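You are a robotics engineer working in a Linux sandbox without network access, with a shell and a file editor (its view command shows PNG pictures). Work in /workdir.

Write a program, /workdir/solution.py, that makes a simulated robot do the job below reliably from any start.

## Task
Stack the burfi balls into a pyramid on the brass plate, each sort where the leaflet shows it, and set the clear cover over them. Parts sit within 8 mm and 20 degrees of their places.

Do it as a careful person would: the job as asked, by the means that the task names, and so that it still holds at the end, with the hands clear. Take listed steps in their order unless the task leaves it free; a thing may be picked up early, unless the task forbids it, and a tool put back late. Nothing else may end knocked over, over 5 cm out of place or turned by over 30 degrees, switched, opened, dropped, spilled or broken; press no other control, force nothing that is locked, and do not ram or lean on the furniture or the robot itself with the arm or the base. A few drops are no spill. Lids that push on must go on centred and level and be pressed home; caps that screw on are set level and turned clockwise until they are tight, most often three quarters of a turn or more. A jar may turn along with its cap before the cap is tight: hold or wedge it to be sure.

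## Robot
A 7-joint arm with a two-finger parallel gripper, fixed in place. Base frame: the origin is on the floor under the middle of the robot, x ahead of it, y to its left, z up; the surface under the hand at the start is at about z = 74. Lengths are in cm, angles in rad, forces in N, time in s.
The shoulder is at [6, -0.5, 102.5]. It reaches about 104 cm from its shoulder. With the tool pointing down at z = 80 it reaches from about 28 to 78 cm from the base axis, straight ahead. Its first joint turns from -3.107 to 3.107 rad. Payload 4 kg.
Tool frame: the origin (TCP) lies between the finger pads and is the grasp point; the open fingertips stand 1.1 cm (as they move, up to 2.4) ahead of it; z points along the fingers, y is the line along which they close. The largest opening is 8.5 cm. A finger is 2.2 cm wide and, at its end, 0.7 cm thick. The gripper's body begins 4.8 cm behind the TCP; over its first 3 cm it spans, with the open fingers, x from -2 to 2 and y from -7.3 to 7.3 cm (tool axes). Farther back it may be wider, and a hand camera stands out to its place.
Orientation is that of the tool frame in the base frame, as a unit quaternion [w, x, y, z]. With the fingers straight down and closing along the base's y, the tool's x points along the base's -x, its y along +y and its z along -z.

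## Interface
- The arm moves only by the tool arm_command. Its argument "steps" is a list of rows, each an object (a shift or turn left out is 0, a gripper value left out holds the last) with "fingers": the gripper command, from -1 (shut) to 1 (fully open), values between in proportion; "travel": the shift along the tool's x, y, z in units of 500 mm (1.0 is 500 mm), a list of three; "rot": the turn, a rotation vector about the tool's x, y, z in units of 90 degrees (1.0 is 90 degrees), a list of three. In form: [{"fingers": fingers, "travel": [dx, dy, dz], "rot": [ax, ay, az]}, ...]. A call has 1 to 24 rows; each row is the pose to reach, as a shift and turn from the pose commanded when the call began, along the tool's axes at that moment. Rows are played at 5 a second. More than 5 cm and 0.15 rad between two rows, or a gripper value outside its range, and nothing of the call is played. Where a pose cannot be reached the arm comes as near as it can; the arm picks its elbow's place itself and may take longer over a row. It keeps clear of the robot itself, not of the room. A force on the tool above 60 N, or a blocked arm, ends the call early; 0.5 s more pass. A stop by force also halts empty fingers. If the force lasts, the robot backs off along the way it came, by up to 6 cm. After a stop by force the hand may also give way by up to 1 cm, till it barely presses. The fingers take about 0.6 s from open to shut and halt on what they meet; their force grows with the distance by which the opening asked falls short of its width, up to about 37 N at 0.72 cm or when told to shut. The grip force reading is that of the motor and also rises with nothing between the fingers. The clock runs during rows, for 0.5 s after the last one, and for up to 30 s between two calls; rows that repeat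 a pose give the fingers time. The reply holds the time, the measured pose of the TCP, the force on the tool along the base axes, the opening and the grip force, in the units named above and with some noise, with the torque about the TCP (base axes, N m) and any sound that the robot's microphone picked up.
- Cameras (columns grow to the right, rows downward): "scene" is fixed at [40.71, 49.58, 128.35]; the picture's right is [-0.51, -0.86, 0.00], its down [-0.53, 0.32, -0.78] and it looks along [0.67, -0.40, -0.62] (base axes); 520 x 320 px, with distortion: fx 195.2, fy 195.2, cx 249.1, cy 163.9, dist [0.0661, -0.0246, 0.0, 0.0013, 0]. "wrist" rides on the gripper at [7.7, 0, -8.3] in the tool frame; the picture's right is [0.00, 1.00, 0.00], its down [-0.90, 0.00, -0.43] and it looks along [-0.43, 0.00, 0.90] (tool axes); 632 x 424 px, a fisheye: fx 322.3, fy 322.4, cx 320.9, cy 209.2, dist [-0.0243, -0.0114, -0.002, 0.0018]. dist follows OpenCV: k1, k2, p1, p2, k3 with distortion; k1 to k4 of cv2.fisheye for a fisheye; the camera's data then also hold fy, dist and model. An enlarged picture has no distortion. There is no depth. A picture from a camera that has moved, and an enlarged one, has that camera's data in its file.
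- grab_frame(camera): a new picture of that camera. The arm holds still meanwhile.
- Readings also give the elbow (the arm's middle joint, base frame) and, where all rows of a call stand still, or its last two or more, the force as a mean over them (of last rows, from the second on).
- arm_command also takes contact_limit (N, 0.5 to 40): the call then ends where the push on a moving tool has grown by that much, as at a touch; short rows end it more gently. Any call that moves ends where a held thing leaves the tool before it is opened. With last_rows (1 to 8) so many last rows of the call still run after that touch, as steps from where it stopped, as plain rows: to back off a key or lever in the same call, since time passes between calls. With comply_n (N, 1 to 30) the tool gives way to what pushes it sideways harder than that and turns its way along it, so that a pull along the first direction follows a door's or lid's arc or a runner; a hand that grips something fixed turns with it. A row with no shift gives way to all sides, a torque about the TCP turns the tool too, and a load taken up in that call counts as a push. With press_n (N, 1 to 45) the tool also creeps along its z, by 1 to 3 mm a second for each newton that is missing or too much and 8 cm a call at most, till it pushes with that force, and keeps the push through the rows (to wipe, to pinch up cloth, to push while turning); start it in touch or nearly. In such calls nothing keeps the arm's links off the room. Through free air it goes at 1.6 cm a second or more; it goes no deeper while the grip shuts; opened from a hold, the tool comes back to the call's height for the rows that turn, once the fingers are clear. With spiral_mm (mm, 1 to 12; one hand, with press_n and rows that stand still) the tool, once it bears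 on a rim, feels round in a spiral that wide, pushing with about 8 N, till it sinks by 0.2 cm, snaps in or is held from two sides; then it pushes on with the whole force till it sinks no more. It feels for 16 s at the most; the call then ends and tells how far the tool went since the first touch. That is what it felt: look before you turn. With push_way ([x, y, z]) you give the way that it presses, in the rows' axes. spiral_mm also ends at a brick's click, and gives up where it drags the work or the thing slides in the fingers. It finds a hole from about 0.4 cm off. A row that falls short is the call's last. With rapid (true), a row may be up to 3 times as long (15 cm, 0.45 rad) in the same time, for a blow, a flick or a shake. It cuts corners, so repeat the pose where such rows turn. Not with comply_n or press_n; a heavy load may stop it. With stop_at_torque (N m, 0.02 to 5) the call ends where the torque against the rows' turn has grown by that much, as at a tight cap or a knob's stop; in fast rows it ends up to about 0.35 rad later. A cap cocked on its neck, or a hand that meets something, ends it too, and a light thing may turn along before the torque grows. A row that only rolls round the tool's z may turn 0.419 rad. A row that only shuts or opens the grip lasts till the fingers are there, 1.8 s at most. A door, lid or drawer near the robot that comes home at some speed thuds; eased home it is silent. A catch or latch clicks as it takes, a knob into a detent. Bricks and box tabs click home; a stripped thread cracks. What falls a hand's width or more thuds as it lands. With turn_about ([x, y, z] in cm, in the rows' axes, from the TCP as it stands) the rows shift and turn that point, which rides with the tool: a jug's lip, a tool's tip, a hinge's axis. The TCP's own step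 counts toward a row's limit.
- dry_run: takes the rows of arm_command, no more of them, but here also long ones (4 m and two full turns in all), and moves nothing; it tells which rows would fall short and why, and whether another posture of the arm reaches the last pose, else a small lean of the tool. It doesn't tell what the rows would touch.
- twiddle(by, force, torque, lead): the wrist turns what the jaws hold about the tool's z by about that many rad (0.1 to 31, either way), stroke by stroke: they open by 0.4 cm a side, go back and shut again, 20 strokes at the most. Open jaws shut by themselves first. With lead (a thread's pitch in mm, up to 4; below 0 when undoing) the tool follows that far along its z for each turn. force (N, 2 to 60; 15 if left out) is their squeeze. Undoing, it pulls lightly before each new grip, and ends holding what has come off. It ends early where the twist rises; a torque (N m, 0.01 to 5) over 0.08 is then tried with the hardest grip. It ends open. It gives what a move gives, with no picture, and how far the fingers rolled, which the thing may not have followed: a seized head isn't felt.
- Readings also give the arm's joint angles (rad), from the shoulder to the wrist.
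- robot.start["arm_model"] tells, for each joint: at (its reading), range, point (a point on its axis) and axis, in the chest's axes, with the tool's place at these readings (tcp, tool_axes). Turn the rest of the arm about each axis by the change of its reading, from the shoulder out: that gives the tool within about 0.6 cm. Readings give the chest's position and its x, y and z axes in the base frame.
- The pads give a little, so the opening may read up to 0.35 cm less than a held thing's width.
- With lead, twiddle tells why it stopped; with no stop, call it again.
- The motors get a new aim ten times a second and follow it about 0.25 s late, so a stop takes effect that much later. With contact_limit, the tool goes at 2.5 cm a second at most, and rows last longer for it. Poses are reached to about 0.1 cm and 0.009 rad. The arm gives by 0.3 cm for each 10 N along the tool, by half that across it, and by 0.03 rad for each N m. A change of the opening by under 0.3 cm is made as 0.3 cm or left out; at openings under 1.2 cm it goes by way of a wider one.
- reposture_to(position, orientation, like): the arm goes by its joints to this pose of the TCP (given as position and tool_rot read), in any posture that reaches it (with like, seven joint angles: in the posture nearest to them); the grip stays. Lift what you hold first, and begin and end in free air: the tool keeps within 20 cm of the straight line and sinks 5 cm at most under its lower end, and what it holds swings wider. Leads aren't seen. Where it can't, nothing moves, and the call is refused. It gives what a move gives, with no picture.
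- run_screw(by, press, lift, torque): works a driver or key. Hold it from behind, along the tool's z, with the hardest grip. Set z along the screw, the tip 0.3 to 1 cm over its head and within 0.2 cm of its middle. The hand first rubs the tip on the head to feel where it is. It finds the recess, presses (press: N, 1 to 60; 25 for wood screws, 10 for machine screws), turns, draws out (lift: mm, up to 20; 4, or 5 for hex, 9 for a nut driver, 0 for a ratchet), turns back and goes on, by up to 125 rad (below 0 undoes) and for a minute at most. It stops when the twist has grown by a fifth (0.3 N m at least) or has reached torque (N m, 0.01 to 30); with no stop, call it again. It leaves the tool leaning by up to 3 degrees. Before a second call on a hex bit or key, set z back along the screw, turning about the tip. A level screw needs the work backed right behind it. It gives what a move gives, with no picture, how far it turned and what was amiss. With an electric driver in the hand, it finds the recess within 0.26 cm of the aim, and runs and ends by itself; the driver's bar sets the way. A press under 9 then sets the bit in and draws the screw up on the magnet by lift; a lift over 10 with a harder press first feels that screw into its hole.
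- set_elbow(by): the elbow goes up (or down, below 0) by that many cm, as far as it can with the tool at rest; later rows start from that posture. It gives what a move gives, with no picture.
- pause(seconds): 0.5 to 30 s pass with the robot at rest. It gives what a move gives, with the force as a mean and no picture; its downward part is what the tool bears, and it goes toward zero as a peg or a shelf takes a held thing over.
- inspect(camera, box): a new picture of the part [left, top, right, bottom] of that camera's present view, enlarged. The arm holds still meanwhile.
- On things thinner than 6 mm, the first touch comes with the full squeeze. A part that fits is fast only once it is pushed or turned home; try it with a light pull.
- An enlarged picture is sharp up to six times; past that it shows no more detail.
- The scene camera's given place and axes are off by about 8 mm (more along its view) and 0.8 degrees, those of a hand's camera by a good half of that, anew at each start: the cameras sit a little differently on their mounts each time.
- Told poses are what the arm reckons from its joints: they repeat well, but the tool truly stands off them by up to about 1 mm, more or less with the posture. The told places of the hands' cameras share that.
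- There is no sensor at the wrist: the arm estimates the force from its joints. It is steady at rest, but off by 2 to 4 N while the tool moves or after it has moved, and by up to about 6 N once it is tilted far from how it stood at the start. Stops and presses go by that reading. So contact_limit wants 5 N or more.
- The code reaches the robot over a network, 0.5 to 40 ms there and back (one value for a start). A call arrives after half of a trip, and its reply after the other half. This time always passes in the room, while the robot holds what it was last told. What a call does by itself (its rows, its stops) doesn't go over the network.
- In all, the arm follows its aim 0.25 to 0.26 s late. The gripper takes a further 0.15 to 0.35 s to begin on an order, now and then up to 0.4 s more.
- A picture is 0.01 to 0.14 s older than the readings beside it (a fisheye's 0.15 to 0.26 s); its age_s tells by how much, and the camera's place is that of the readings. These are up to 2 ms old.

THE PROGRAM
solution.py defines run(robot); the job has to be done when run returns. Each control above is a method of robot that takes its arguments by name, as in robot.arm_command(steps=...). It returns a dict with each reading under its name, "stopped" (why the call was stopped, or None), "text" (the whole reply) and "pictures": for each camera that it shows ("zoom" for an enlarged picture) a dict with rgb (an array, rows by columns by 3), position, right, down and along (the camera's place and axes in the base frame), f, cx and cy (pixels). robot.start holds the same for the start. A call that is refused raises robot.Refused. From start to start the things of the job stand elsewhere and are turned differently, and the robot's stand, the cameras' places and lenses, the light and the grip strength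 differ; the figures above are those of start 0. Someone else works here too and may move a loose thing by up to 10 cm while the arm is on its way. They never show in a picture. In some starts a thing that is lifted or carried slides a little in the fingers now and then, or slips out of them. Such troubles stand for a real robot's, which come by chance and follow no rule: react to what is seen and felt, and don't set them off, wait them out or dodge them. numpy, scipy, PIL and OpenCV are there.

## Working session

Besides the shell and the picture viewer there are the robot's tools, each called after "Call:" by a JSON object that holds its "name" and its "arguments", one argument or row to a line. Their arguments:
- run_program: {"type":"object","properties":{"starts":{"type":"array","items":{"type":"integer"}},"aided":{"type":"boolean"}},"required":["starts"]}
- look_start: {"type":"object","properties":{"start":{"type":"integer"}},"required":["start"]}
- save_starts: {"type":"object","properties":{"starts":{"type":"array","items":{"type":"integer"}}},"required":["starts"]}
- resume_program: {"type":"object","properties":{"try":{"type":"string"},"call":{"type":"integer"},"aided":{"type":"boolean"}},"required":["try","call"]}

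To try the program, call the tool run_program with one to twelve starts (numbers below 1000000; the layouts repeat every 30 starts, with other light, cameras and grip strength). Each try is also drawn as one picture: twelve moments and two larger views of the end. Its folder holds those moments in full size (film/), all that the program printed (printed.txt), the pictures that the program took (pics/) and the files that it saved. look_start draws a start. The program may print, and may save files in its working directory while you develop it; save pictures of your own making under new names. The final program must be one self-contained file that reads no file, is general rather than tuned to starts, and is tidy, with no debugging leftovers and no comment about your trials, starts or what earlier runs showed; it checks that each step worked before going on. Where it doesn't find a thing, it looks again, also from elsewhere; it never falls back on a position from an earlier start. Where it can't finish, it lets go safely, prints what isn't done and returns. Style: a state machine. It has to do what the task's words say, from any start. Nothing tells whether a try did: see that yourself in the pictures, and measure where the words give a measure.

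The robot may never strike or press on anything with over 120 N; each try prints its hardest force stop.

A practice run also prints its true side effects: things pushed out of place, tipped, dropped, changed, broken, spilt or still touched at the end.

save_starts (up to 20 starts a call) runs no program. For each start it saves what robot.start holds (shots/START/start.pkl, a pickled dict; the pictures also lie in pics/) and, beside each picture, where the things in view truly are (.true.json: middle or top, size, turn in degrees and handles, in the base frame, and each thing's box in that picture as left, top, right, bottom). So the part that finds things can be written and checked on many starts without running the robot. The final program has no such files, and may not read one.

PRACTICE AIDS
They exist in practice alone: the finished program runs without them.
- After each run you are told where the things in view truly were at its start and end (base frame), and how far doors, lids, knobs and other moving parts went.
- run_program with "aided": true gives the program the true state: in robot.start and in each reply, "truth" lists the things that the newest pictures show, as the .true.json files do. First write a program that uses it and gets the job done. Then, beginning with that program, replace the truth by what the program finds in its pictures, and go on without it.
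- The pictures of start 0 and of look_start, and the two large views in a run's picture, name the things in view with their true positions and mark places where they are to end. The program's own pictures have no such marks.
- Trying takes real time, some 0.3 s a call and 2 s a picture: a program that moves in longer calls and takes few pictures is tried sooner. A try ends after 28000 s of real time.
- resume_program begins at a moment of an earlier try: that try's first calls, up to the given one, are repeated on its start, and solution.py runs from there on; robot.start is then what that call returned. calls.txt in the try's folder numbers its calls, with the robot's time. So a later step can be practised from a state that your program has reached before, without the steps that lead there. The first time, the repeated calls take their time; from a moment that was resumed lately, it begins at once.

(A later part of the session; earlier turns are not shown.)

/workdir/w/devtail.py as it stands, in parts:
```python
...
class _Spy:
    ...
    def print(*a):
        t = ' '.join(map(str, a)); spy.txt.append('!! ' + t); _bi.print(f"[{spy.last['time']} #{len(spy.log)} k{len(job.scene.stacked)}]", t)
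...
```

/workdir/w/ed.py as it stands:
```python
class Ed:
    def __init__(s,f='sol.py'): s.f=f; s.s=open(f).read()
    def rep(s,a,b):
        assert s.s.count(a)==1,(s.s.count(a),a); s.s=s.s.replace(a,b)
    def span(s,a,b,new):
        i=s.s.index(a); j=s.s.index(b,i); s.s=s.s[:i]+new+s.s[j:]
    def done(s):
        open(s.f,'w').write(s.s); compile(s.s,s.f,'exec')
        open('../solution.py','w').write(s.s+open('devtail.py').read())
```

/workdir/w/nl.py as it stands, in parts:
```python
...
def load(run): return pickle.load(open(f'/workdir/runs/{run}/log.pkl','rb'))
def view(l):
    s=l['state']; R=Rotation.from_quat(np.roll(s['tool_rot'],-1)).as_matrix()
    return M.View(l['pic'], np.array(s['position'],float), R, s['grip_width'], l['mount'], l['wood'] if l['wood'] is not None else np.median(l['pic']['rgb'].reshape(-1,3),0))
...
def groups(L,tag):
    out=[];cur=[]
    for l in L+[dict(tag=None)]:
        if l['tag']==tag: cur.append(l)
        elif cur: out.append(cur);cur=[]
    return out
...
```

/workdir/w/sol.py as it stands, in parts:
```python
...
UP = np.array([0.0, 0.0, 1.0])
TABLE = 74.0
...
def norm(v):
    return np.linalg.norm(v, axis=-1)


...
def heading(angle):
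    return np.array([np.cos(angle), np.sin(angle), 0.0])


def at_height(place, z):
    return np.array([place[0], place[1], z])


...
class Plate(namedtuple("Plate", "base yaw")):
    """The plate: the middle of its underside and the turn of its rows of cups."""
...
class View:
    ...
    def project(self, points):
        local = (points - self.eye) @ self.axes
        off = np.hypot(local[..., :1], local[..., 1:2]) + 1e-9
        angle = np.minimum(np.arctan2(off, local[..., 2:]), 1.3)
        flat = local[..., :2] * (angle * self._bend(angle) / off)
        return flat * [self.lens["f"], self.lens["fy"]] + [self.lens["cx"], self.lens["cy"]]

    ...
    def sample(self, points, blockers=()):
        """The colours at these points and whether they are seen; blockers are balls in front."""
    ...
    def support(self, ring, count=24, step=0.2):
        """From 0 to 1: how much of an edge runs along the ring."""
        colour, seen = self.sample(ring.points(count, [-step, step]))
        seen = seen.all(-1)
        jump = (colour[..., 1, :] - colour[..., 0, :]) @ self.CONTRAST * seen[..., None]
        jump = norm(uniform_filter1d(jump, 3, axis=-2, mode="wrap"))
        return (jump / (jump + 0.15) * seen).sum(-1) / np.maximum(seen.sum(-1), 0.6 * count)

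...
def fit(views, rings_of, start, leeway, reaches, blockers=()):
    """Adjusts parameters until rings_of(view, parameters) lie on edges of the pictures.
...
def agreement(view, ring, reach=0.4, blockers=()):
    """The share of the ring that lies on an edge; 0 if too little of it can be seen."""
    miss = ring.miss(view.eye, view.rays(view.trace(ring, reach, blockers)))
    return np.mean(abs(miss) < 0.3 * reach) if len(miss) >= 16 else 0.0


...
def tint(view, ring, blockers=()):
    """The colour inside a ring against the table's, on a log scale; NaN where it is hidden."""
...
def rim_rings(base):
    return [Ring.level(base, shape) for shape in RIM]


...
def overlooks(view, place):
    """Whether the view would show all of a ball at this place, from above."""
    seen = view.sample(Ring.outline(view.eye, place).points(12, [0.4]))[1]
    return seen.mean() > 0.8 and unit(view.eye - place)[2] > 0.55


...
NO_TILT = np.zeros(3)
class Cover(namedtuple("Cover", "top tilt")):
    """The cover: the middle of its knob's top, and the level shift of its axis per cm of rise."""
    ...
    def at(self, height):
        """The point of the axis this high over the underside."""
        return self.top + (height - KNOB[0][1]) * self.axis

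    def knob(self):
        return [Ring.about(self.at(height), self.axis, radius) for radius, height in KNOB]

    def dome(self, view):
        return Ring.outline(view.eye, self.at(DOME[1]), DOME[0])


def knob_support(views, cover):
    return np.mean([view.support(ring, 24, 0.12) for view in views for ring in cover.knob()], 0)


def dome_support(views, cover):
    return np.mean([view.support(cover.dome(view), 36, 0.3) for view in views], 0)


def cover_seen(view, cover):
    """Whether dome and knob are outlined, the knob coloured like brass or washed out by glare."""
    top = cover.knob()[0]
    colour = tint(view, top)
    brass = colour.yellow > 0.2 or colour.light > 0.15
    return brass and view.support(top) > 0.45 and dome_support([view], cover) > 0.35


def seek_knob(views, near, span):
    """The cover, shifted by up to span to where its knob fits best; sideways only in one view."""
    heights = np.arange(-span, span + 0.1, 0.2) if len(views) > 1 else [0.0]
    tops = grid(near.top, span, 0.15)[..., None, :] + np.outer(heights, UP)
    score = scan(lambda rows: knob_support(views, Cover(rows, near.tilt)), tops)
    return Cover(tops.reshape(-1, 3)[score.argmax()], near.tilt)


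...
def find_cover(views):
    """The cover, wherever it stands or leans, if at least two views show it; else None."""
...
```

View /workdir/w/a.png

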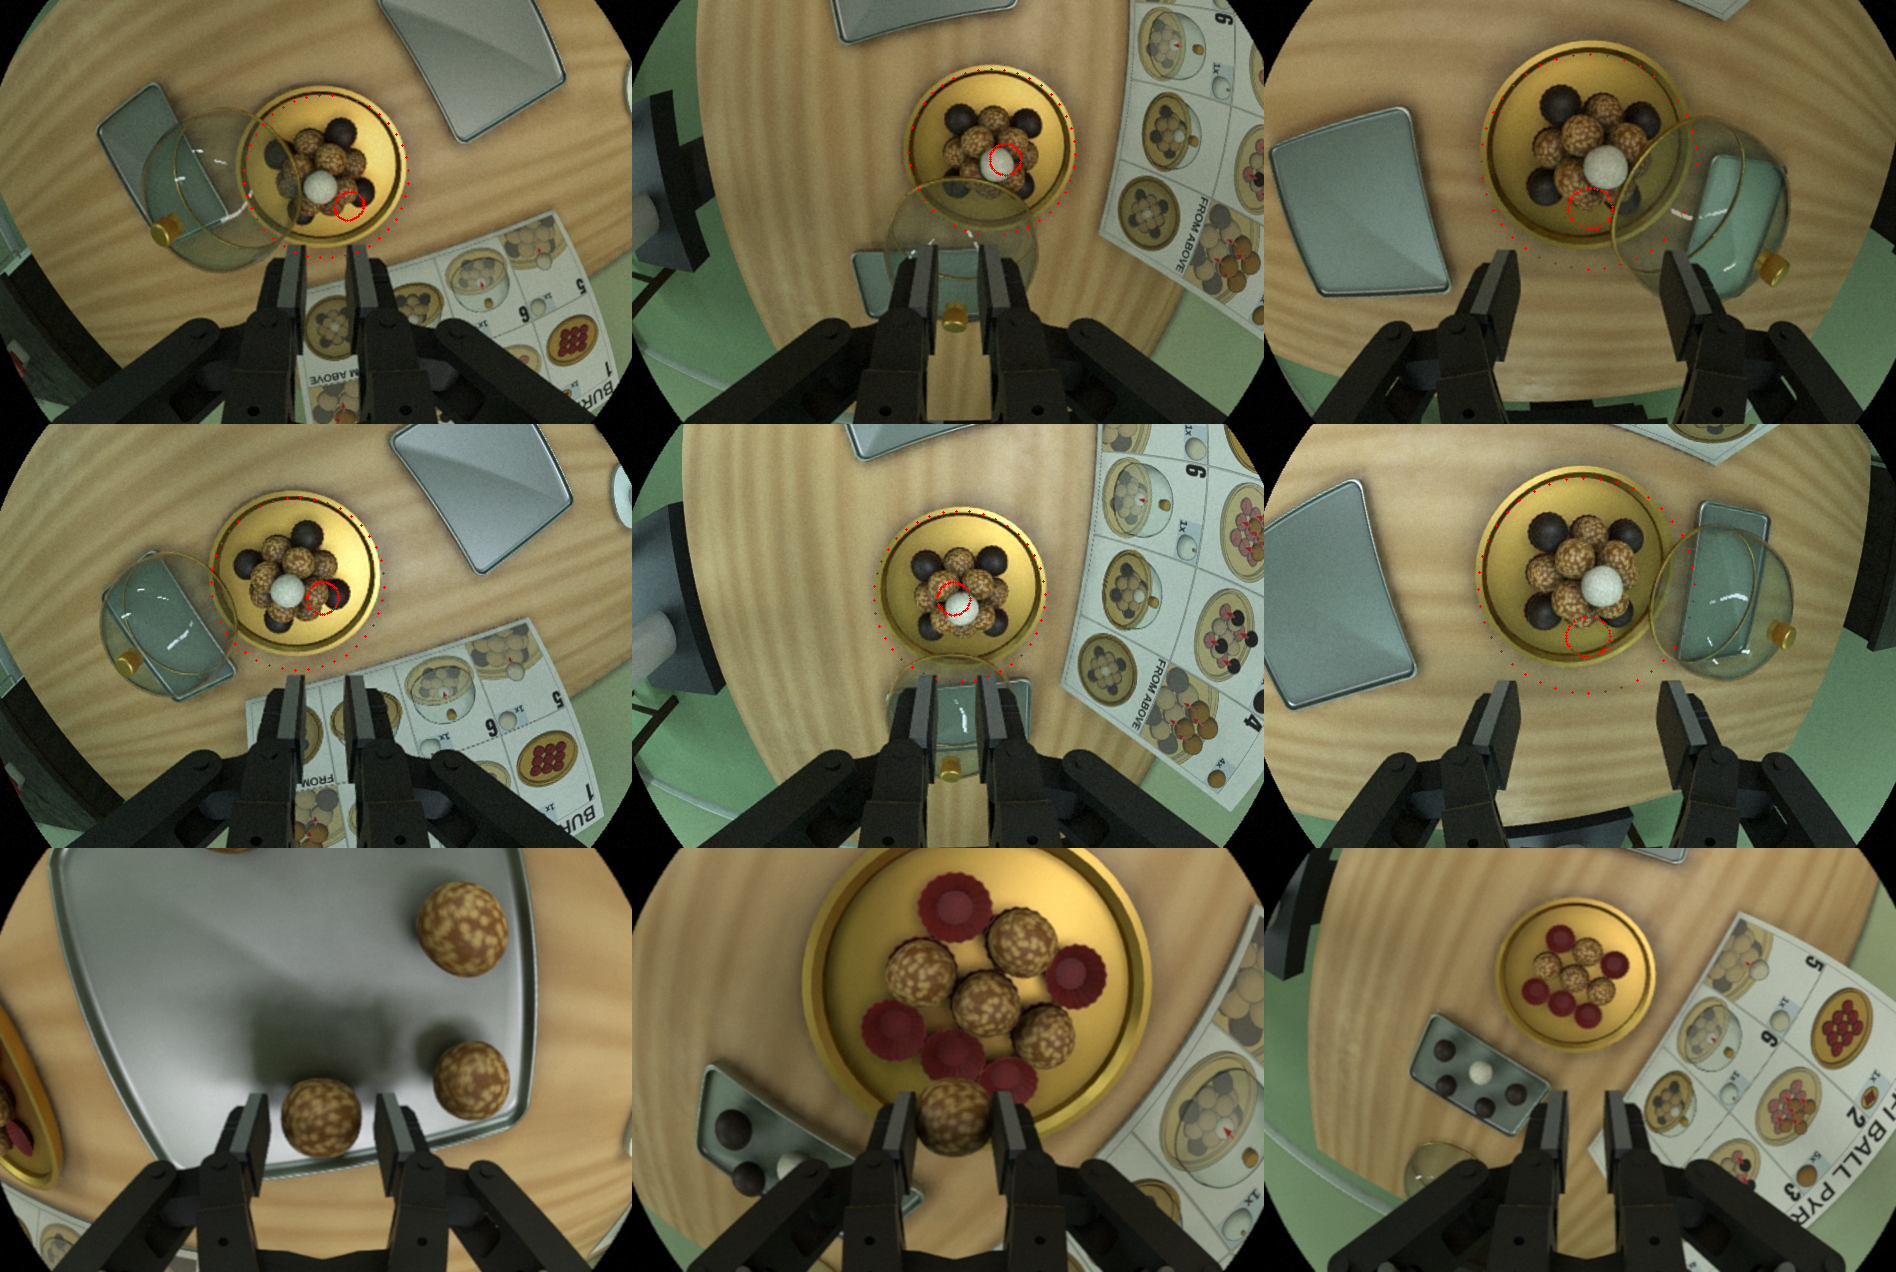

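```bash
cd /workdir/w && cat > d22.py <<'EOF'
import os; os.environ['OMP_NUM_THREADS']='1';os.environ['OPENBLAS_NUM_THREADS']='1'
from nl import *
from sol import *
import glob
R={}; K={}
for run in sorted(glob.glob('../runs/01[0-4]_*/log.pkl')):
    L=load(run.split('/')[-2])
    for tag in ('survey','aim_cover','pick_cover','check_cover'):
        for g in groups(L,tag)[:2]:
            t=next((t for l in g for t in l['truth'] if 'cover' in t['name']),None)
            if not t or t.get('tilt',0)>1: continue
            c=Cover(np.array(t['centre'])+5.9*UP,NO_TILT); vs=[v for v in map(view,g) if overlooks(v,c.top) or tag=='pick_cover']
            if not vs: continue
            c=seek_knob(vs,c,.3); K.setdefault(tag,[]).append(knob_support(vs,c))
            for v in vs: R.setdefault(tag,[]).append([*tint(v,c.knob()[0]),v.support(c.knob()[0]),dome_support([v],c)])
for k,v in R.items():
    v=np.array(v); print(k,len(v),'knob',np.percentile(K[k],[0,5,50])); print(np.nanpercentile(v,[0,2,50,98,100],axis=0)); print(' glare',v[v[:,2]<.2][:12])
EOF
cat > d23.py <<'EOF'
import os; os.environ['OMP_NUM_THREADS']='1';os.environ['OPENBLAS_NUM_THREADS']='1'
from nl import *
from sol import *
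import glob
rng=np.random.default_rng(0); T={};F=[]
def same(v,base):
    x = fit([v], lambda _, x: rim_rings(at_height(x, TABLE)), base[:2], (1, 1), (0.25, 0.2)); p=at_height(x,TABLE)
    return [norm(p-base)]+[agreement(v,r,.2) for r in rim_rings(p)]+[np.mean([v.support(r,48) for r in rim_rings(p)])]
for run in sorted(glob.glob('../runs/01[134]_*/log.pkl')):
    L=load(run.split('/')[-2])
    for l in L:
        if l['tag'] in('carry','set_down','check_stack','carry_cover','check_cover') and (rng.random()<.5 or 'cover' in l['tag']):
            v=view(l); P=Plate(*l['plate']); T.setdefault(l['tag'],[]).append(same(v,P.base))
            d=rng.uniform(.6,4); F.append(same(v,P.base+d*heading(rng.uniform(0,7)))+[d])
for k,v in T.items():
    v=np.array(v); v=np.c_[v,v[:,1:5].mean(1),v[:,1:3].mean(1)]; print(k,len(v)); print(np.percentile(v,[0,1,5,50,99,100],axis=0))
F=np.array(F); F=np.c_[F,F[:,1:5].mean(1),F[:,1:3].mean(1)]; F=F[F[:,0]<.25]; print('false',len(F)); print(np.percentile(F,[50,95,99,100],axis=0)); print(F[np.argsort(-F[:,7])[:10]])
EOF
(timeout 570 python d22.py > o0.txt 2>&1 &  timeout 570 python d23.py > o1.txt 2>&1; wait); cat o0.txt o1.txt
```

```text
survey 204 knob [0.38 0.45 0.48]
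[[-0.61 -0.13  0.27  0.01 -0.76  0.48  0.14]
 [-0.53 -0.11  0.35  0.01 -0.67  0.51  0.45]
 [-0.28 -0.07  0.51  0.02 -0.4   0.6   0.53]
 [ 0.16  0.01  0.61  0.04 -0.03  0.68  0.6 ]
 [ 0.47  0.03  0.66  0.04  0.26  0.77  0.61]]
 glare []
aim_cover 125 knob [0.46 0.47 0.51]
[[-0.56 -0.11  0.33  0.01 -0.71  0.56  0.47]
 [-0.46 -0.09  0.35  0.01 -0.6   0.58  0.51]
 [-0.25 -0.04  0.42  0.02 -0.34  0.62  0.58]
 [ 0.02  0.03  0.59  0.03 -0.15  0.68  0.64]
 [ 0.09  0.03  0.6   0.03 -0.12  0.72  0.65]]
 glare []
pick_cover 56 knob [0.36 0.51 0.56]
[[-0.77 -0.1   0.25  0.01 -1.05  0.43  0.49]
 [-0.66 -0.09  0.26  0.01 -0.87  0.56  0.51]
 [-0.29 -0.05  0.37  0.02 -0.59  0.62  0.58]
 [ 0.03  0.02  0.49  0.04 -0.31  0.68  0.62]
 [ 0.19  0.04  0.54  0.04 -0.3   0.68  0.63]]
 glare []
check_cover 117 knob [0.52 0.53 0.55]
[[-0.37 -0.17 -0.13  0.01 -0.47  0.6   0.51]
 [-0.3  -0.07  0.11  0.01 -0.41  0.61  0.52]
 [ 0.01 -0.    0.38  0.02 -0.13  0.66  0.59]
 [ 0.51  0.04  0.44  0.06  0.29  0.71  0.67]
 [ 0.69  0.04  0.47  0.07  0.35  0.72  0.69]]
 glare [[ 0.31 -0.06  0.12  0.07  0.13  0.65  0.6 ]
 [ 0.51 -0.17 -0.13  0.04  0.23  0.71  0.62]
 [ 0.58 -0.07  0.11  0.06  0.33  0.71  0.64]
 [ 0.44 -0.03  0.2   0.05  0.19  0.71  0.68]
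 [ 0.42 -0.04  0.12  0.04  0.1   0.69  0.62]
 [ 0.69 -0.05  0.11  0.04  0.35  0.68  0.67]
 [ 0.5  -0.07  0.13  0.06  0.17  0.71  0.66]]
set_down 209
[[0.   0.18 0.48 0.15 0.   0.41 0.5  0.48]
 [0.01 0.48 0.8  0.26 0.   0.43 0.61 0.63]
 [0.01 0.78 0.85 0.34 0.12 0.48 0.65 0.85]
 [0.03 1.   1.   0.68 0.51 0.64 0.77 0.99]
 [0.1  1.   1.   0.99 1.   0.69 0.95 1.  ]
 [0.16 1.   1.   1.   1.   0.7  0.95 1.  ]]
carry 210
[[0.   0.3  0.47 0.2  0.   0.55 0.39 0.47]
 [0.01 0.53 0.65 0.25 0.02 0.56 0.47 0.59]
 [0.01 0.78 0.84 0.33 0.06 0.57 0.6  0.84]
 [0.05 0.93 0.93 0.55 0.49 0.63 0.72 0.93]
 [0.11 1.   1.   0.93 0.93 0.69 0.89 1.  ]
 [0.13 1.   1.   0.97 0.97 0.69 0.9  1.  ]]
check_stack 202
[[0.01 0.44 0.5  0.11 0.03 0.61 0.57 0.47]
 [0.01 0.68 0.64 0.19 0.1  0.62 0.58 0.68]
 [0.01 0.86 0.97 0.31 0.15 0.63 0.62 0.9 ]
 [0.04 0.97 1.   0.52 0.38 0.66 0.72 0.99]
 [0.13 1.   1.   0.73 0.95 0.69 0.82 1.  ]
 [0.14 1.   1.   0.75 0.96 0.69 0.86 1.  ]]
carry_cover 22
[[0.   0.62 0.77 0.34 0.11 0.47 0.55 0.75]
 [0.01 0.62 0.77 0.34 0.15 0.47 0.55 0.75]
 [0.01 0.64 0.79 0.34 0.27 0.47 0.57 0.77]
 [0.05 0.78 0.86 0.46 0.73 0.5  0.71 0.81]
 [0.16 0.94 0.96 0.6  0.92 0.64 0.76 0.95]
 [0.17 0.95 0.96 0.61 0.93 0.66 0.76 0.96]]
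check_cover 192
[[0.01 0.68 0.53 0.01 0.12 0.42 0.42 0.64]
 [0.01 0.7  0.63 0.02 0.14 0.45 0.44 0.72]
 [0.01 0.77 0.72 0.08 0.21 0.48 0.48 0.76]
 [0.06 0.88 0.88 0.31 0.41 0.57 0.63 0.88]
 [0.16 1.   1.   0.48 0.72 0.7  0.74 0.99]
 [0.2  1.   1.   0.5  0.74 0.73 0.76 1.  ]]
false 476
[[0.14 0.21 0.21 0.21 0.2  0.28 2.66 0.21 0.21]
 [0.23 0.31 0.32 0.33 0.34 0.48 3.89 0.27 0.29]
 [0.25 0.36 0.38 0.4  0.39 0.52 3.98 0.3  0.31]
 [0.25 0.44 0.47 0.47 0.46 0.59 3.99 0.35 0.37]]
[[0.19 0.27 0.47 0.33 0.34 0.46 0.74 0.35 0.37]
 [0.11 0.23 0.4  0.4  0.26 0.53 0.64 0.32 0.31]
 [0.23 0.36 0.25 0.34 0.28 0.17 3.94 0.31 0.3 ]
 [0.22 0.2  0.39 0.3  0.32 0.59 0.86 0.3  0.29]
 [0.06 0.28 0.15 0.31 0.46 0.28 3.78 0.3  0.22]
 [0.25 0.28 0.24 0.35 0.32 0.39 1.51 0.3  0.26]
 [0.12 0.32 0.23 0.26 0.37 0.22 3.54 0.3  0.28]
 [0.12 0.18 0.37 0.33 0.3  0.43 0.66 0.3  0.28]
 [0.05 0.3  0.32 0.35 0.22 0.25 3.27 0.3  0.31]
 [0.04 0.19 0.24 0.47 0.28 0.13 3.9  0.29 0.22]]
```

```bash
cd /workdir/w && python - <<'EOF'
from ed import Ed
e=Ed()
e.rep('''    brass = colour.yellow > 0.2 or colour.light > 0.15
    return brass and view.support(top) > 0.45 and dome_support([view], cover) > 0.35
''','''    glare = colour.light > 0.25 and colour.yellow > -0.18
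    brass = (colour.yellow > 0.2 or glare) and colour.mottle < 0.09
    return brass and view.support(top) > 0.42 and dome_support([view], cover) > 0.35
''')
e.rep('''    seen = np.mean([cover_seen(view, cover) for view in views]) > 0.6
    return cover if seen and dome_support(views, cover) > 0.45 else None
''','''    showing = [view for view in views if cover_seen(view, cover)]
    if len(showing) < 0.6 * len(views):
        return None
    return cover if knob_support(showing, cover) > 0.4 and dome_support(showing, cover) > 0.45 else None
''')
e.rep('''RIM_SEEN = 0.42  # share of the rim's circles that has to lie on edges''','''RIM_SEEN = 0.44  # share of the rim's two top circles that has to lie on edges''')
e.rep('''for ring in rim_rings(plate.base)])''','''for ring in rim_rings(plate.base)[:2]])''')
e.done()
EOF
cat > cv5.py <<'EOF'
import os; os.environ['OMP_NUM_THREADS']='1';os.environ['OPENBLAS_NUM_THREADS']='1'
from nl import *
import glob,time
def tcover(g): return next((t for l in g for t in (l['truth'] or []) if 'cover' in t['name']),None)
n={}
for run in sorted(sum([glob.glob(f'../runs/{a}_*/log.pkl') for a in sys.argv[1:]],[])):
    L=load(run.split('/')[-2])
    for tag in ('survey','check_cover','review','aim_cover'):
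      for g in groups(L,tag)[:2]:
        if tag=='review' and g[0]['k']<10: continue
        if tag=='aim_cover':
            if len(g)!=3: continue
            g=g[:2]
        t=tcover(g); vs=[view(l) for l in g]; c=M.find_cover(vs)
        res='none' if c is None else 'ok' if t and M.norm(c.at(6.1)-t['centre'])<.7 else 'WRONG'
        n[tag,res]=n.get((tag,res),0)+1
        if res=='WRONG' or res=='none' and tag!='review': print(run.split('/')[-2],tag,res,c,t and t['centre'],g[0]['plate'][0],flush=True)
print(n)
EOF
(timeout 570 python cv5.py 013 011 > o0.txt 2>&1 &  timeout 570 python cv5.py 014 012 > o1.txt 2>&1; wait); cat o0.txt o1.txt
```

```text
011_start46 review WRONG Cover(top=array([70.8 , 10.94, 86.99]), tilt=array([-0.11, -0.19,  0.  ])) [55.8, -43.3, 80.1] [67.56  6.87 74.  ]
013_start71 check_cover none None [67.3, -3.8, 82.8] [71.23  7.65 74.  ]
013_start71 check_cover none None [67.3, -3.8, 82.8] [71.23  7.63 74.  ]
013_start71 review WRONG Cover(top=array([71.2 , 11.86, 86.37]), tilt=array([0.04, 0.41, 0.  ])) [82.4, -32.3, 80.1] [71.22  7.65 74.  ]
013_start74 check_cover none None [56.7, -18.7, 81.2] [60.76  3.5  74.  ]
013_start74 review WRONG Cover(top=array([60.68,  5.83, 87.25]), tilt=array([-0.05,  0.31,  0.  ])) [56.7, -18.7, 81.2] [60.79  3.49 74.  ]
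{('survey', 'ok'): 31, ('check_cover', 'ok'): 22, ('review', 'WRONG'): 3, ('review', 'none'): 4, ('check_cover', 'none'): 3}
014_start70 review WRONG Cover(top=array([59.72, 11.9 , 87.47]), tilt=array([-0.34, -0.38,  0.  ])) [42.6, -17.5, 80.7] [56.36  7.77 74.  ]
014_start71 check_cover none None [67.5, -3.6, 82.8] [71.22  7.66 74.  ]
014_start71 aim_cover none None [86.6, -24.5, 80.1] [71.21  7.7  74.  ]
014_start71 aim_cover none None [67.5, -3.6, 82.8] [71.21  7.69 74.  ]
014_start74 check_cover WRONG Cover(top=array([61.99,  7.85, 85.44]), tilt=array([0.16, 0.4 , 0.  ])) [59.0, -12.8, 81.1] [60.79  3.5  74.  ]
014_start74 aim_cover none None [59.0, -12.8, 81.1] [60.77  3.56 74.  ]
014_start75 review WRONG Cover(top=array([61.53, 12.08, 85.77]), tilt=array([-0.01,  0.37,  0.  ])) [57.5, -19.9, 81.0] [61.65  7.81 74.  ]
{('survey', 'ok'): 38, ('check_cover', 'ok'): 20, ('review', 'WRONG'): 2, ('aim_cover', 'ok'): 15, ('check_cover', 'none'): 1, ('aim_cover', 'none'): 3, ('review', 'none'): 3, ('check_cover', 'WRONG'): 1}
```

```bash
cd /workdir/w && cat > cv6.py <<'EOF'
import os; os.environ['OMP_NUM_THREADS']='1';os.environ['OPENBLAS_NUM_THREADS']='1'
from nl import *
import glob,time
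def tcover(g): return next((t for l in g for t in (l['truth'] or []) if 'cover' in t['name']),None)
n={}
for run in sorted(sum([glob.glob(f'../runs/{a}_*/log.pkl') for a in sys.argv[1:]],[])):
    L=load(run.split('/')[-2])
    for tag in ('survey','check_cover','review','aim_cover'):
      for g in groups(L,tag)[:2]:
        if tag=='review' and g[0]['k']<10: continue
        if tag=='aim_cover':
            if len(g)!=3: continue
            g=g[:2]
        t=tcover(g); vs=[view(l) for l in g]; c=M.find_cover(vs)
        res='none' if c is None else 'ok' if t and M.norm(c.at(6.1)-t['centre'])<.7 else 'WRONG'
        if c:
            w=[v for v in vs if M.overlooks(v,c.top)]; sh=[v for v in w if M.cover_seen(v,c)] or w
            f=[len(sh)/max(len(w),1),M.knob_support(sh,c),M.dome_support(sh,c),np.mean([M.agreement(v,c.knob()[0],.3) for v in sh]),np.mean([v.support(c.knob()[0]) for v in sh]),np.mean([M.agreement(v,c.dome(v),.5) for v in sh]),np.mean([M.tint(v,c.knob()[0]).mottle for v in sh])]
            n.setdefault((tag,res),[]).append(f)
        if res=='none' and tag=='aim_cover' and t:
            c=M.seek_knob(vs,M.Cover(np.array(t['centre'])+5.9*M.UP,M.NO_TILT),1); print(run,[(M.overlooks(v,c.top),v.sample(c.top)[1],v.project(c.top)) for v in vs])
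for k,v in n.items(): print(k,len(v)); print(np.array(v) if k[1]=='WRONG' else np.percentile(v,[0,50,100],axis=0))
EOF
(timeout 570 python cv6.py 013 011 > o0.txt 2>&1 &  timeout 570 python cv6.py 014 012 > o1.txt 2>&1; wait); cat o0.txt o1.txt
```

```text
('survey', 'ok') 31
[[0.75 0.44 0.5  0.51 0.57 0.52 0.01]
 [1.   0.49 0.54 0.71 0.61 0.7  0.02]
 [1.   0.56 0.58 0.84 0.67 0.81 0.03]]
('check_cover', 'ok') 22
[[1.   0.49 0.5  0.39 0.63 0.23 0.02]
 [1.   0.54 0.57 0.59 0.66 0.44 0.02]
 [1.   0.56 0.66 0.83 0.68 0.61 0.04]]
('review', 'WRONG') 3
[[0.67 0.42 0.47 0.3  0.49 0.32 0.03]
 [0.67 0.44 0.47 0.39 0.52 0.18 0.07]
 [0.67 0.41 0.49 0.2  0.49 0.26 0.06]]
../runs/014_start71/log.pkl [(np.True_, np.True_, array([516.81, 255.25])), (np.False_, np.False_, array([518.66,  -2.49]))]
../runs/014_start71/log.pkl [(np.True_, np.True_, array([163.46, 236.51])), (np.False_, np.True_, array([322.15, 324.55]))]
../runs/014_start74/log.pkl [(np.True_, np.True_, array([123.73, 243.34])), (np.False_, np.True_, array([317.28, 352.19]))]
('survey', 'ok') 38
[[0.75 0.45 0.48 0.48 0.55 0.52 0.02]
 [1.   0.48 0.54 0.71 0.6  0.69 0.02]
 [1.   0.59 0.58 0.9  0.7  0.8  0.03]]
('check_cover', 'ok') 20
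[[1.   0.46 0.47 0.36 0.59 0.21 0.01]
 [1.   0.55 0.59 0.62 0.67 0.42 0.02]
 [1.   0.56 0.62 0.92 0.69 0.49 0.04]]
('review', 'WRONG') 2
[[0.67 0.47 0.46 0.4  0.53 0.34 0.05]
 [0.67 0.42 0.54 0.4  0.53 0.15 0.06]]
('aim_cover', 'ok') 15
[[1.   0.46 0.52 0.54 0.59 0.62 0.01]
 [1.   0.49 0.58 0.68 0.61 0.85 0.02]
 [1.   0.52 0.64 0.9  0.64 0.96 0.03]]
('check_cover', 'WRONG') 1
[[0.67 0.41 0.46 0.4  0.5  0.22 0.04]]
```

```bash
cd /workdir/w && python - <<'EOF'
from ed import Ed
e=Ed()
e.rep('''    if len(showing) < 0.6 * len(views):
        return None
    return cover if knob_support(showing, cover) > 0.4 and dome_support(showing, cover) > 0.45 else None
''','''    clear = len(showing) > 0.7 * len(views) and knob_support(showing, cover) > 0.4
    return cover if clear and dome_support(showing, cover) > 0.45 else None
''')
e.rep("turns = np.array([2.0, 0.8]) + 0.3 * (self.setbacks % 3)","turns = np.array([2.7, 1.5]) - 0.3 * (self.setbacks % 3)")
e.rep('''        scene.cover = find_cover(views) or scene.cover
        if scene.cover is None or not any(cover_seen(view, scene.cover) for view in views):
''','''        scene.cover = scene.cover or find_cover(views)
        if scene.cover is None:
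''')
e.done()
EOF
sed -n '/^class Job/,$p' sol.py
```

```text
class Job:
    """The state machine: each state is a method that returns the next one."""

    def __init__(self, robot):
        self.robot, self.arm, self.scene = robot, Arm(robot), Scene()
        self.calibrated = self.covered = self.uncovering = False
        self.surveys = self.setbacks = self.most_stacked = 0
        self.ball = self.slot = self.parking = self.hold = self.grasp = self.load = self.cover_spot = None
        self.vacated, self.failures = [], []

    def run(self):
        state = self.unfold
        while state:
            try:
                state = state()
            except (Setback, self.robot.Refused) as setback:
                print(f"{state.__name__}: {setback}")
                self.setbacks += 1
                state = self.recover if self.setbacks < MAX_SETBACKS else self.give_up

    # Looking round

    def lookouts(self):
        """Poses on two arcs that overlook the table; they differ from survey to survey."""
        shift = (self.surveys + 1) % 3 - 1
        bearings = np.linspace(-0.96, 0.95, 10) + 0.07 * shift
        near = [50 * heading(bearing) + 26 * UP for bearing in bearings]
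        far = [63 * heading(bearing - 0.05) + 31 * UP for bearing in bearings[::-1]]
        foot = at_height(self.arm.shoulder, TABLE)
        return [self.arm.facing(foot + way, 1.5 + 0.4 * shift) for way in near + far]

    def over_plate(self, turn, height=17.0, ahead=3.0):
        """A pose from which the camera looks down on the plate."""
        base = self.scene.plate.base
        place = base - ahead * heading(self.arm.bearing(base) + turn)
        return self.arm.facing(at_height(place, TABLE + height), turn)

    def follow_plate(self, view):
        """Updates the plate's pose; returns how far it has been moved."""
        before, self.scene.plate = self.scene.plate, track_plate(view, self.scene.plate)
        if self.scene.plate is None:
            self.scene.plate = before
            raise Setback("the plate isn't where it was")
        return norm(self.scene.plate.base - before.base)

    def unfold(self):
        self.arm.unfold(self.lookouts()[5].raised_to(self.arm.pose.place[2] + 1))
        return self.find_plate

    def find_plate(self):
        last = self.scene.plate or Plate(self.arm.pose.place, 0.0)
        for pose in sorted(self.lookouts(), key=lambda pose: norm((pose.place - last.base)[:2])):
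            view = self.arm.look_from(pose, NARROW)
            plate = seek_plate(view, Plate(at_height(pose.place, TABLE), last.yaw), 26)
            if self.calibrated:
                plate = fit_plate(view, plate)
                found = rim_seen(view, plate) > RIM_SEEN
            else:
                found = sum(tint(view, cup).red > 0.35 for cup in cup_rings(plate)) > 6
            if found:
                self.scene.plate = plate
                return self.survey if self.calibrated else self.calibrate
        self.surveys += 1
        raise Setback("no plate in sight")

    def calibrate(self):
        """Looks at the empty plate from several sides to learn how the camera really sits."""
        views = []
        for station in [(1.5, 24, -5), (2.8, 20, 5), (2.8, 11, 0), (1.3, 11, 0), (-0.2, 11, 0)]:
            self.arm.move(self.over_plate(*station), gap=OPEN)
            views.append(self.arm.look())
        plate, mount = calibrate(views, seek_plate(views[0], self.scene.plate, 4), self.arm.told_mount)
        if min(rim_seen(view, plate) for view in views) < RIM_SEEN:
            raise Setback("the views of the plate don't agree")
        self.scene.plate, self.arm.mount, self.calibrated = plate, mount, True
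        return self.survey

    def survey(self):
        """Finds the balls and the cover beside the plate."""
        scene = self.scene
        views = [self.arm.look_from(pose, NARROW) for pose in self.lookouts()]
        self.surveys += 1
        scene.loose = [ball for ball in find_balls(views, [REST]) if not scene.on_plate(ball.place)]
        scene.cover = find_cover(views)
        aside = scene.cover and norm(scene.cover.at(0.0) - scene.plate.base) > DOME[0] + RIM[2][0]
        return self.review if aside or self.cover_spot is None else self.check_cover

    def review(self):
        """Reads the stack from three sides and finds the balls that lie astray on the plate."""
        scene, views = self.scene, []
        for turn in (2.8, 1.5, 0.2):
            views.append(self.arm.look_from(self.over_plate(turn, ahead=2.0)))
            if self.follow_plate(views[-1]) > 0.3:
                return self.review
        scene.stacked = read_stack(views, scene.plate, scene.stacked)
        seats = [scene.plate.place(slot) for slot in scene.stacked]
        scene.loose += [
            ball
            for ball in find_balls(views, [REST, REST + RISE])
            if scene.on_plate(ball.place) and all(norm(ball.place - seat) > 2.5 for seat in seats)
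        ]
        return self.choose

    # Stacking

    def tries_at(self, place):
        """The hand's yaws with which a pick near this place has failed."""
        return [pose.yaw for pose in self.failures if norm((pose.place - place)[:2]) < 2]

    def choose(self):
        """Picks the next ball; any that lie astray on the plate are cleared away first."""
        scene = self.scene
        self.slot = next((slot for slot in SLOTS if slot not in scene.stacked), None)
        strays = [ball for ball in scene.loose if scene.on_plate(ball.place)]
        if self.slot is None:
            self.uncovering = False
            return self.aim_cover
        if self.vacated and strays and [ball.sort for ball in strays] != [self.slot.sort]:
            self.ball, self.slot = max(strays, key=lambda ball: ball.place[2]), None
            self.parking = max(self.vacated, key=lambda spot: min(norm(b.place - spot) for b in scene.loose))
            return self.aim
        fitting = [ball for ball in strays or scene.loose if ball.sort == self.slot.sort]
        if not fitting:
            raise Setback(f"no {self.slot.sort} ball in sight")
        fitting.sort(key=lambda ball: norm(ball.place - scene.plate.base))
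        self.ball = min(fitting, key=lambda ball: len(self.tries_at(ball.place)))
        return self.aim

    def plan_pick(self, hold):
        """Keeps the camera's side toward the robot, away from the leaflet, unless that failed."""
        place = self.ball.place
        tried = self.tries_at(place)

        def dislike(yaw):
            return 0.1 * abs(yaw - np.pi) + 0.3 * sum(np.exp(-(((yaw - old) / 0.5) ** 2)) for old in tried)

        return self.scene.best_grasp(self.arm.facing(place, 0.0, 9.0), hold, fingertips(APPROACH), dislike)

    def plan_release(self, hold):
        place = self.scene.plate.place(self.slot) if self.slot else self.parking
        upright = self.arm.facing(place + 0.15 * UP, 0.0, 9.0)
        easiest = upright.yaw + 2.1
        return self.scene.best_grasp(upright, hold, fingertips(2 * BALL, RELEASE), lambda yaw: 0.05 * abs(yaw - easiest))

    def aim(self):
        """Measures the chosen ball from two sides, the second being the way in."""
        arm, guess = self.arm, self.ball.place
        holds = [np.array([x, 0.0, tip(2 * BALL) - DEPTH]) for x in (0.0, -0.45, 0.45)]
        self.hold = min(holds, key=lambda h: 2 * self.plan_pick(h).cost + self.plan_release(h).cost + 0.6 * abs(h[0]))
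        self.grasp = self.plan_pick(self.hold).pose
        self.failures.append(self.grasp)
        swing = -1.0 if self.grasp.yaw - arm.bearing(guess) > 1.3 else 1.0
        views = [arm.look_from(self.grasp.raised_to(TRAVEL)._replace(yaw=self.grasp.yaw + swing))]
        arm.move(self.grasp.shifted(8 * UP), gap=APPROACH)
        views.append(arm.look())
        place = fit_ball(views, seek_ball(views[1], guess, 0.8), FREE)
        if abs(place[2] - REST) < (0.7 if self.scene.on_plate(place) else 0.2):
            place = fit_ball(views, at_height(place, REST), LEVEL)
        clear = min(ball_seen(view, place) for view in views) > 0.4
        if not clear or sort_at(views[1], place) != self.ball.sort:
            raise Setback(f"the {self.ball.sort} ball isn't where it was")
        self.scene.loose = [ball for ball in self.scene.loose if ball is not self.ball]
        self.ball = Ball(self.ball.sort, place)
        self.grasp = self.grasp.shifted(place - guess)
        return self.pick

    def pick(self):
        arm, place = self.arm, self.ball.place
        arm.move(self.grasp.shifted(3 * UP), speed=12.0, rest=0)
        if arm.feel(self.grasp) > 0.35:
            raise Setback("something is in the fingers' way")
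        view = arm.look()
        now = seek_ball(view, place, 0.6)
        if ball_seen(view, now) < 0.4 or norm(now - place) > 0.4:
            raise Setback("the ball isn't between the fingers")
        self.hold = (now - view.tcp) @ view.tool * [1, 0, 1]
        self.load = Load(BALL_WIDTH, arm.pose)
        arm.grip(SQUEEZE)
        self.check_load()
        self.failures.pop()
        if not self.scene.on_plate(place):
            self.vacated.append(place)
        return self.carry

    def holding(self):
        return self.load is not None and self.load.widths[0] < self.arm.width < self.load.widths[1]

    def check_load(self):
        if not self.holding():
            raise Setback("nothing is held")

    def carry_height(self, goal):
        """The TCP's height at which a held ball passes just over all on its way to the goal."""
        scene = self.scene
        balls = [ball.place for ball in scene.loose] + [scene.plate.place(slot) for slot in scene.stacked]
        height = max([REST] + [place[2] for place in balls]) + 2 * BALL + tip(2 * BALL) + 1.0
        way = np.linspace(at_height(self.arm.pose.place, height), at_height(goal.place, height), 30)
        clear = scene.depth_in_cover((way[:, None] + HAND @ goal.axes.T).reshape(-1, 3)) == 0
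        return max(height, goal.place[2] + 3) if clear else TRAVEL + 1

    def follow_load(self):
        """Looks how the ball sits in the fingers and where the plate is; returns the plate's shift."""
        self.check_load()
        view = self.arm.look()
        hold = measure_hold(view, self.hold)
        if hold[2] > self.hold[2] + 0.15:
            self.hold = hold
        return self.follow_plate(view) if self.slot else 0.0

    def carry(self):
        goal = self.plan_release(self.hold).pose
        height = self.carry_height(goal)
        self.arm.travel(goal.raised_to(height), height=height, speed=12.0)
        return self.carry if self.follow_load() > 0.5 else self.set_down

    def set_down(self):
        """Lowers the ball by feel, with a last look just over its seat, and lets it go."""
        arm = self.arm
        goal = self.plan_release(self.hold).pose
        if abs(goal.yaw - arm.pose.yaw) > 0.02:
            arm.move(goal.raised_to(arm.pose.place[2]), rest=0)
        if arm.feel(goal.shifted(1.3 * UP)) > 0.4:
            raise Setback("the ball's seat is blocked")
        hold, seat = self.hold, self.scene.plate.base
        if self.follow_load() > 0.5:
            return self.carry
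        goal = goal.shifted(goal.axes @ (hold - self.hold) + self.scene.plate.base - seat)
        if arm.feel(goal) > 0.6:
            raise Setback("the ball's seat is blocked")
        self.check_load()
        arm.grip(RELEASE)
        self.load = None
        arm.move(arm.pose.shifted(3 * UP), speed=6.0, rest=0)
        if self.slot is None:
            self.scene.loose.append(Ball(self.ball.sort, self.parking))
            return self.choose
        self.scene.stacked.add(self.slot)
        return self.check_stack

    def check_stack(self):
        scene = self.scene
        view = self.arm.look_from(self.over_plate(self.arm.pose.yaw - self.arm.bearing(scene.plate.base)))
        self.follow_plate(view)
        if read_stack([view], scene.plate, scene.stacked) != scene.stacked:
            raise Setback("the stack doesn't look as it should")
        if len(scene.stacked) > self.most_stacked:
            self.most_stacked, self.setbacks = len(scene.stacked), 0
        return self.choose

    # Covering

    def slant(self):
        """How far the hand has to lean outward from the cover's axis to reach the knob."""
        cover = self.scene.cover
        pose = self.arm.facing(cover.at(KNOB[0][1] - 0.7), 0.0, 6.0)
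        return max(0.0, norm(pose.lean) + cover.tilt @ heading(pose.yaw))

    def knob_grasp(self):
        """The pose that takes the knob high up, with the lower fingertip corner off the dome."""
        cover, slant = self.scene.cover, self.slant()
        bearing = self.arm.bearing(cover.top)
        pose = Pose(cover.top - 0.7 * UP, bearing, slant * heading(bearing))
        depth = (1.2 - 1.1 * np.sin(slant)) / np.cos(slant)
        return pose.backed(tip(KNOB_WIDTH[1]) - depth).tipped(cover.top, cover.axis)

    def aim_cover(self):
        """Measures the cover from three sides, the last being the way in."""
        arm, scene = self.arm, self.scene
        if scene.cover is None:
            raise Setback("no cover in sight")
        way = at_height(scene.cover.top - arm.shoulder, 0.0)
        lookout = at_height(arm.shoulder + unit(way) * min(norm(way), 62.0), TABLE + 28)
        turns = np.array([2.7, 1.5]) - 0.3 * (self.setbacks % 3)
        views = [arm.look_from(arm.facing(lookout, turn), NARROW) for turn in turns]
        scene.cover = find_cover(views) or scene.cover
        arm.move(self.knob_grasp().backed(7), gap=5.5)
        views = [view for view in views if cover_seen(view, scene.cover)] + [arm.look()]
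        cover = locate_cover(views, scene.cover, 1.2) if len(views) > 1 else None
        if cover is None:
            raise Setback("the cover isn't where it was")
        scene.cover = scene.flat(cover) or cover
        return self.pick_cover

    def pick_cover(self):
        arm, cover, grasp = self.arm, self.scene.cover, self.knob_grasp()
        arm.move(grasp.backed(4), speed=12.0, rest=0)
        if arm.feel(grasp) > 0.5:
            raise Setback("something is in the fingers' way")
        view = arm.look()
        now = seek_knob([view], cover, 0.9)
        if not cover_seen(view, now) or norm(now.top - cover.top) > 0.5:
            raise Setback("the knob isn't between the fingers")
        self.hold = (cover.at(0.0) - arm.pose.place) @ arm.pose.axes * [1, 0, 1]
        self.load = Load(KNOB_WIDTH, arm.pose)
        arm.grip(0.0)
        self.check_load()
        if self.cover_spot is None:
            self.cover_spot = cover.at(0.0)
        return self.park_cover if self.uncovering else self.carry_cover

    def cover_pose(self, base):
        """The pose that holds the cover upright with its underside at this place."""
        bearing = self.arm.bearing(base)
        pose = Pose(base, bearing, self.slant() * heading(bearing))
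        return pose.shifted(-pose.axes @ self.hold)

    def bring_cover(self, end):
        """Lifts the cover and brings it over this place, on the robot's side of the leaflet."""
        lifted = self.arm.pose.raised_to(self.load.taken_at.place[2] + COVER_LIFT)
        start = lifted.place + lifted.axes @ self.hold
        corners = [at_height(end, start[2])]
        if norm(corners[0] - start) > 15:
            beside = max(start, end, key=lambda place: norm((place - self.scene.plate.base)[:2]))
            corners.insert(0, np.array([min(start[0], end[0]) - 3, beside[1], start[2]]))
        self.arm.move(lifted, *map(self.cover_pose, corners), speed=10.0)
        self.check_load()

    def lower_cover(self, base):
        """Lowers the cover by feel onto this place and lets it go."""
        arm, goal = self.arm, self.cover_pose(base - 0.1 * UP)
        arm.move(goal.raised_to(arm.pose.place[2]), rest=0)
        if arm.feel(goal) > 2.0:
            raise Setback("the cover doesn't go all the way down")
        arm.grip(5.5)
        self.load = None
        arm.move(arm.pose.backed(7), speed=8.0, rest=0)

    def carry_cover(self):
        self.bring_cover(self.scene.plate.base)
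        return self.carry_cover if self.follow_plate(self.arm.look()) > 0.5 else self.seat_cover

    def seat_cover(self):
        self.lower_cover(self.scene.plate.base + PLATE_FLOOR * UP)
        self.scene.cover = None
        return self.check_cover

    def park_cover(self):
        """Returns the cover to where it first stood, so that the stack can be mended."""
        self.bring_cover(self.cover_spot)
        self.lower_cover(self.cover_spot)
        return self.survey

    def check_cover(self):
        """Looks from three sides whether the cover is seated and the top ball still lies under it."""
        scene, spin = self.scene, 0.3 * (self.setbacks % 3)
        views = [self.arm.look_from(self.over_plate(turn - spin, 24.0, -5.0)) for turn in (1.0, 1.9, 2.8)]
        self.follow_plate(views[-1])
        scene.cover = scene.cover or find_cover(views)
        if scene.cover is None:
            raise Setback("the cover isn't seen on the plate")
        centred = norm((scene.cover.top - scene.plate.base)[:2]) < 0.6
        self.uncovering = not crowned(views, scene.plate, scene.cover)
        self.covered = centred and scene.flat(scene.cover) and not self.uncovering
        if self.covered:
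            return self.finish
        self.setbacks += 1
        return self.aim_cover if self.setbacks < MAX_SETBACKS else self.give_up

    # Setbacks and endings

    def put_back(self):
        """Returns what is held to where it was taken."""
        if self.holding() and self.load.widths == KNOB_WIDTH:
            self.park_cover()
        elif self.holding():
            self.arm.travel(self.load.taken_at.shifted(3 * UP), speed=10.0)
            self.arm.feel(self.load.taken_at)

    def put_down(self):
        """Lowers what is still held until it touches down, wherever that is."""
        if self.holding():
            self.arm.feel(self.arm.pose.raised_to(self.load.taken_at.place[2]))

    def let_go(self):
        arm, self.load = self.arm, None
        arm.grip(max(arm.gap, RELEASE))
        arm.move(arm.pose.raised_to(max(arm.pose.place[2], TRAVEL + 3)), speed=10.0)

    def recover(self):
        self.put_back()
        self.let_go()
        self.robot.pause(seconds=2)
        return self.find_plate

    def give_up(self):
        for step in (self.put_back, self.put_down, self.let_go):
            try:
                step()
            except (Setback, self.robot.Refused) as setback:
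                print(f"{step.__name__}: {setback}")
        return self.finish

    def finish(self):
        missing = [slot.sort for slot in SLOTS if slot not in self.scene.stacked]
        if missing:
            print("Not done: balls still to be stacked:", ", ".join(missing))
        print("Done: the pyramid stands under its cover." if self.covered else "Not done: the cover isn't set.")
        return None


def run(robot):
    Job(robot).run()
```

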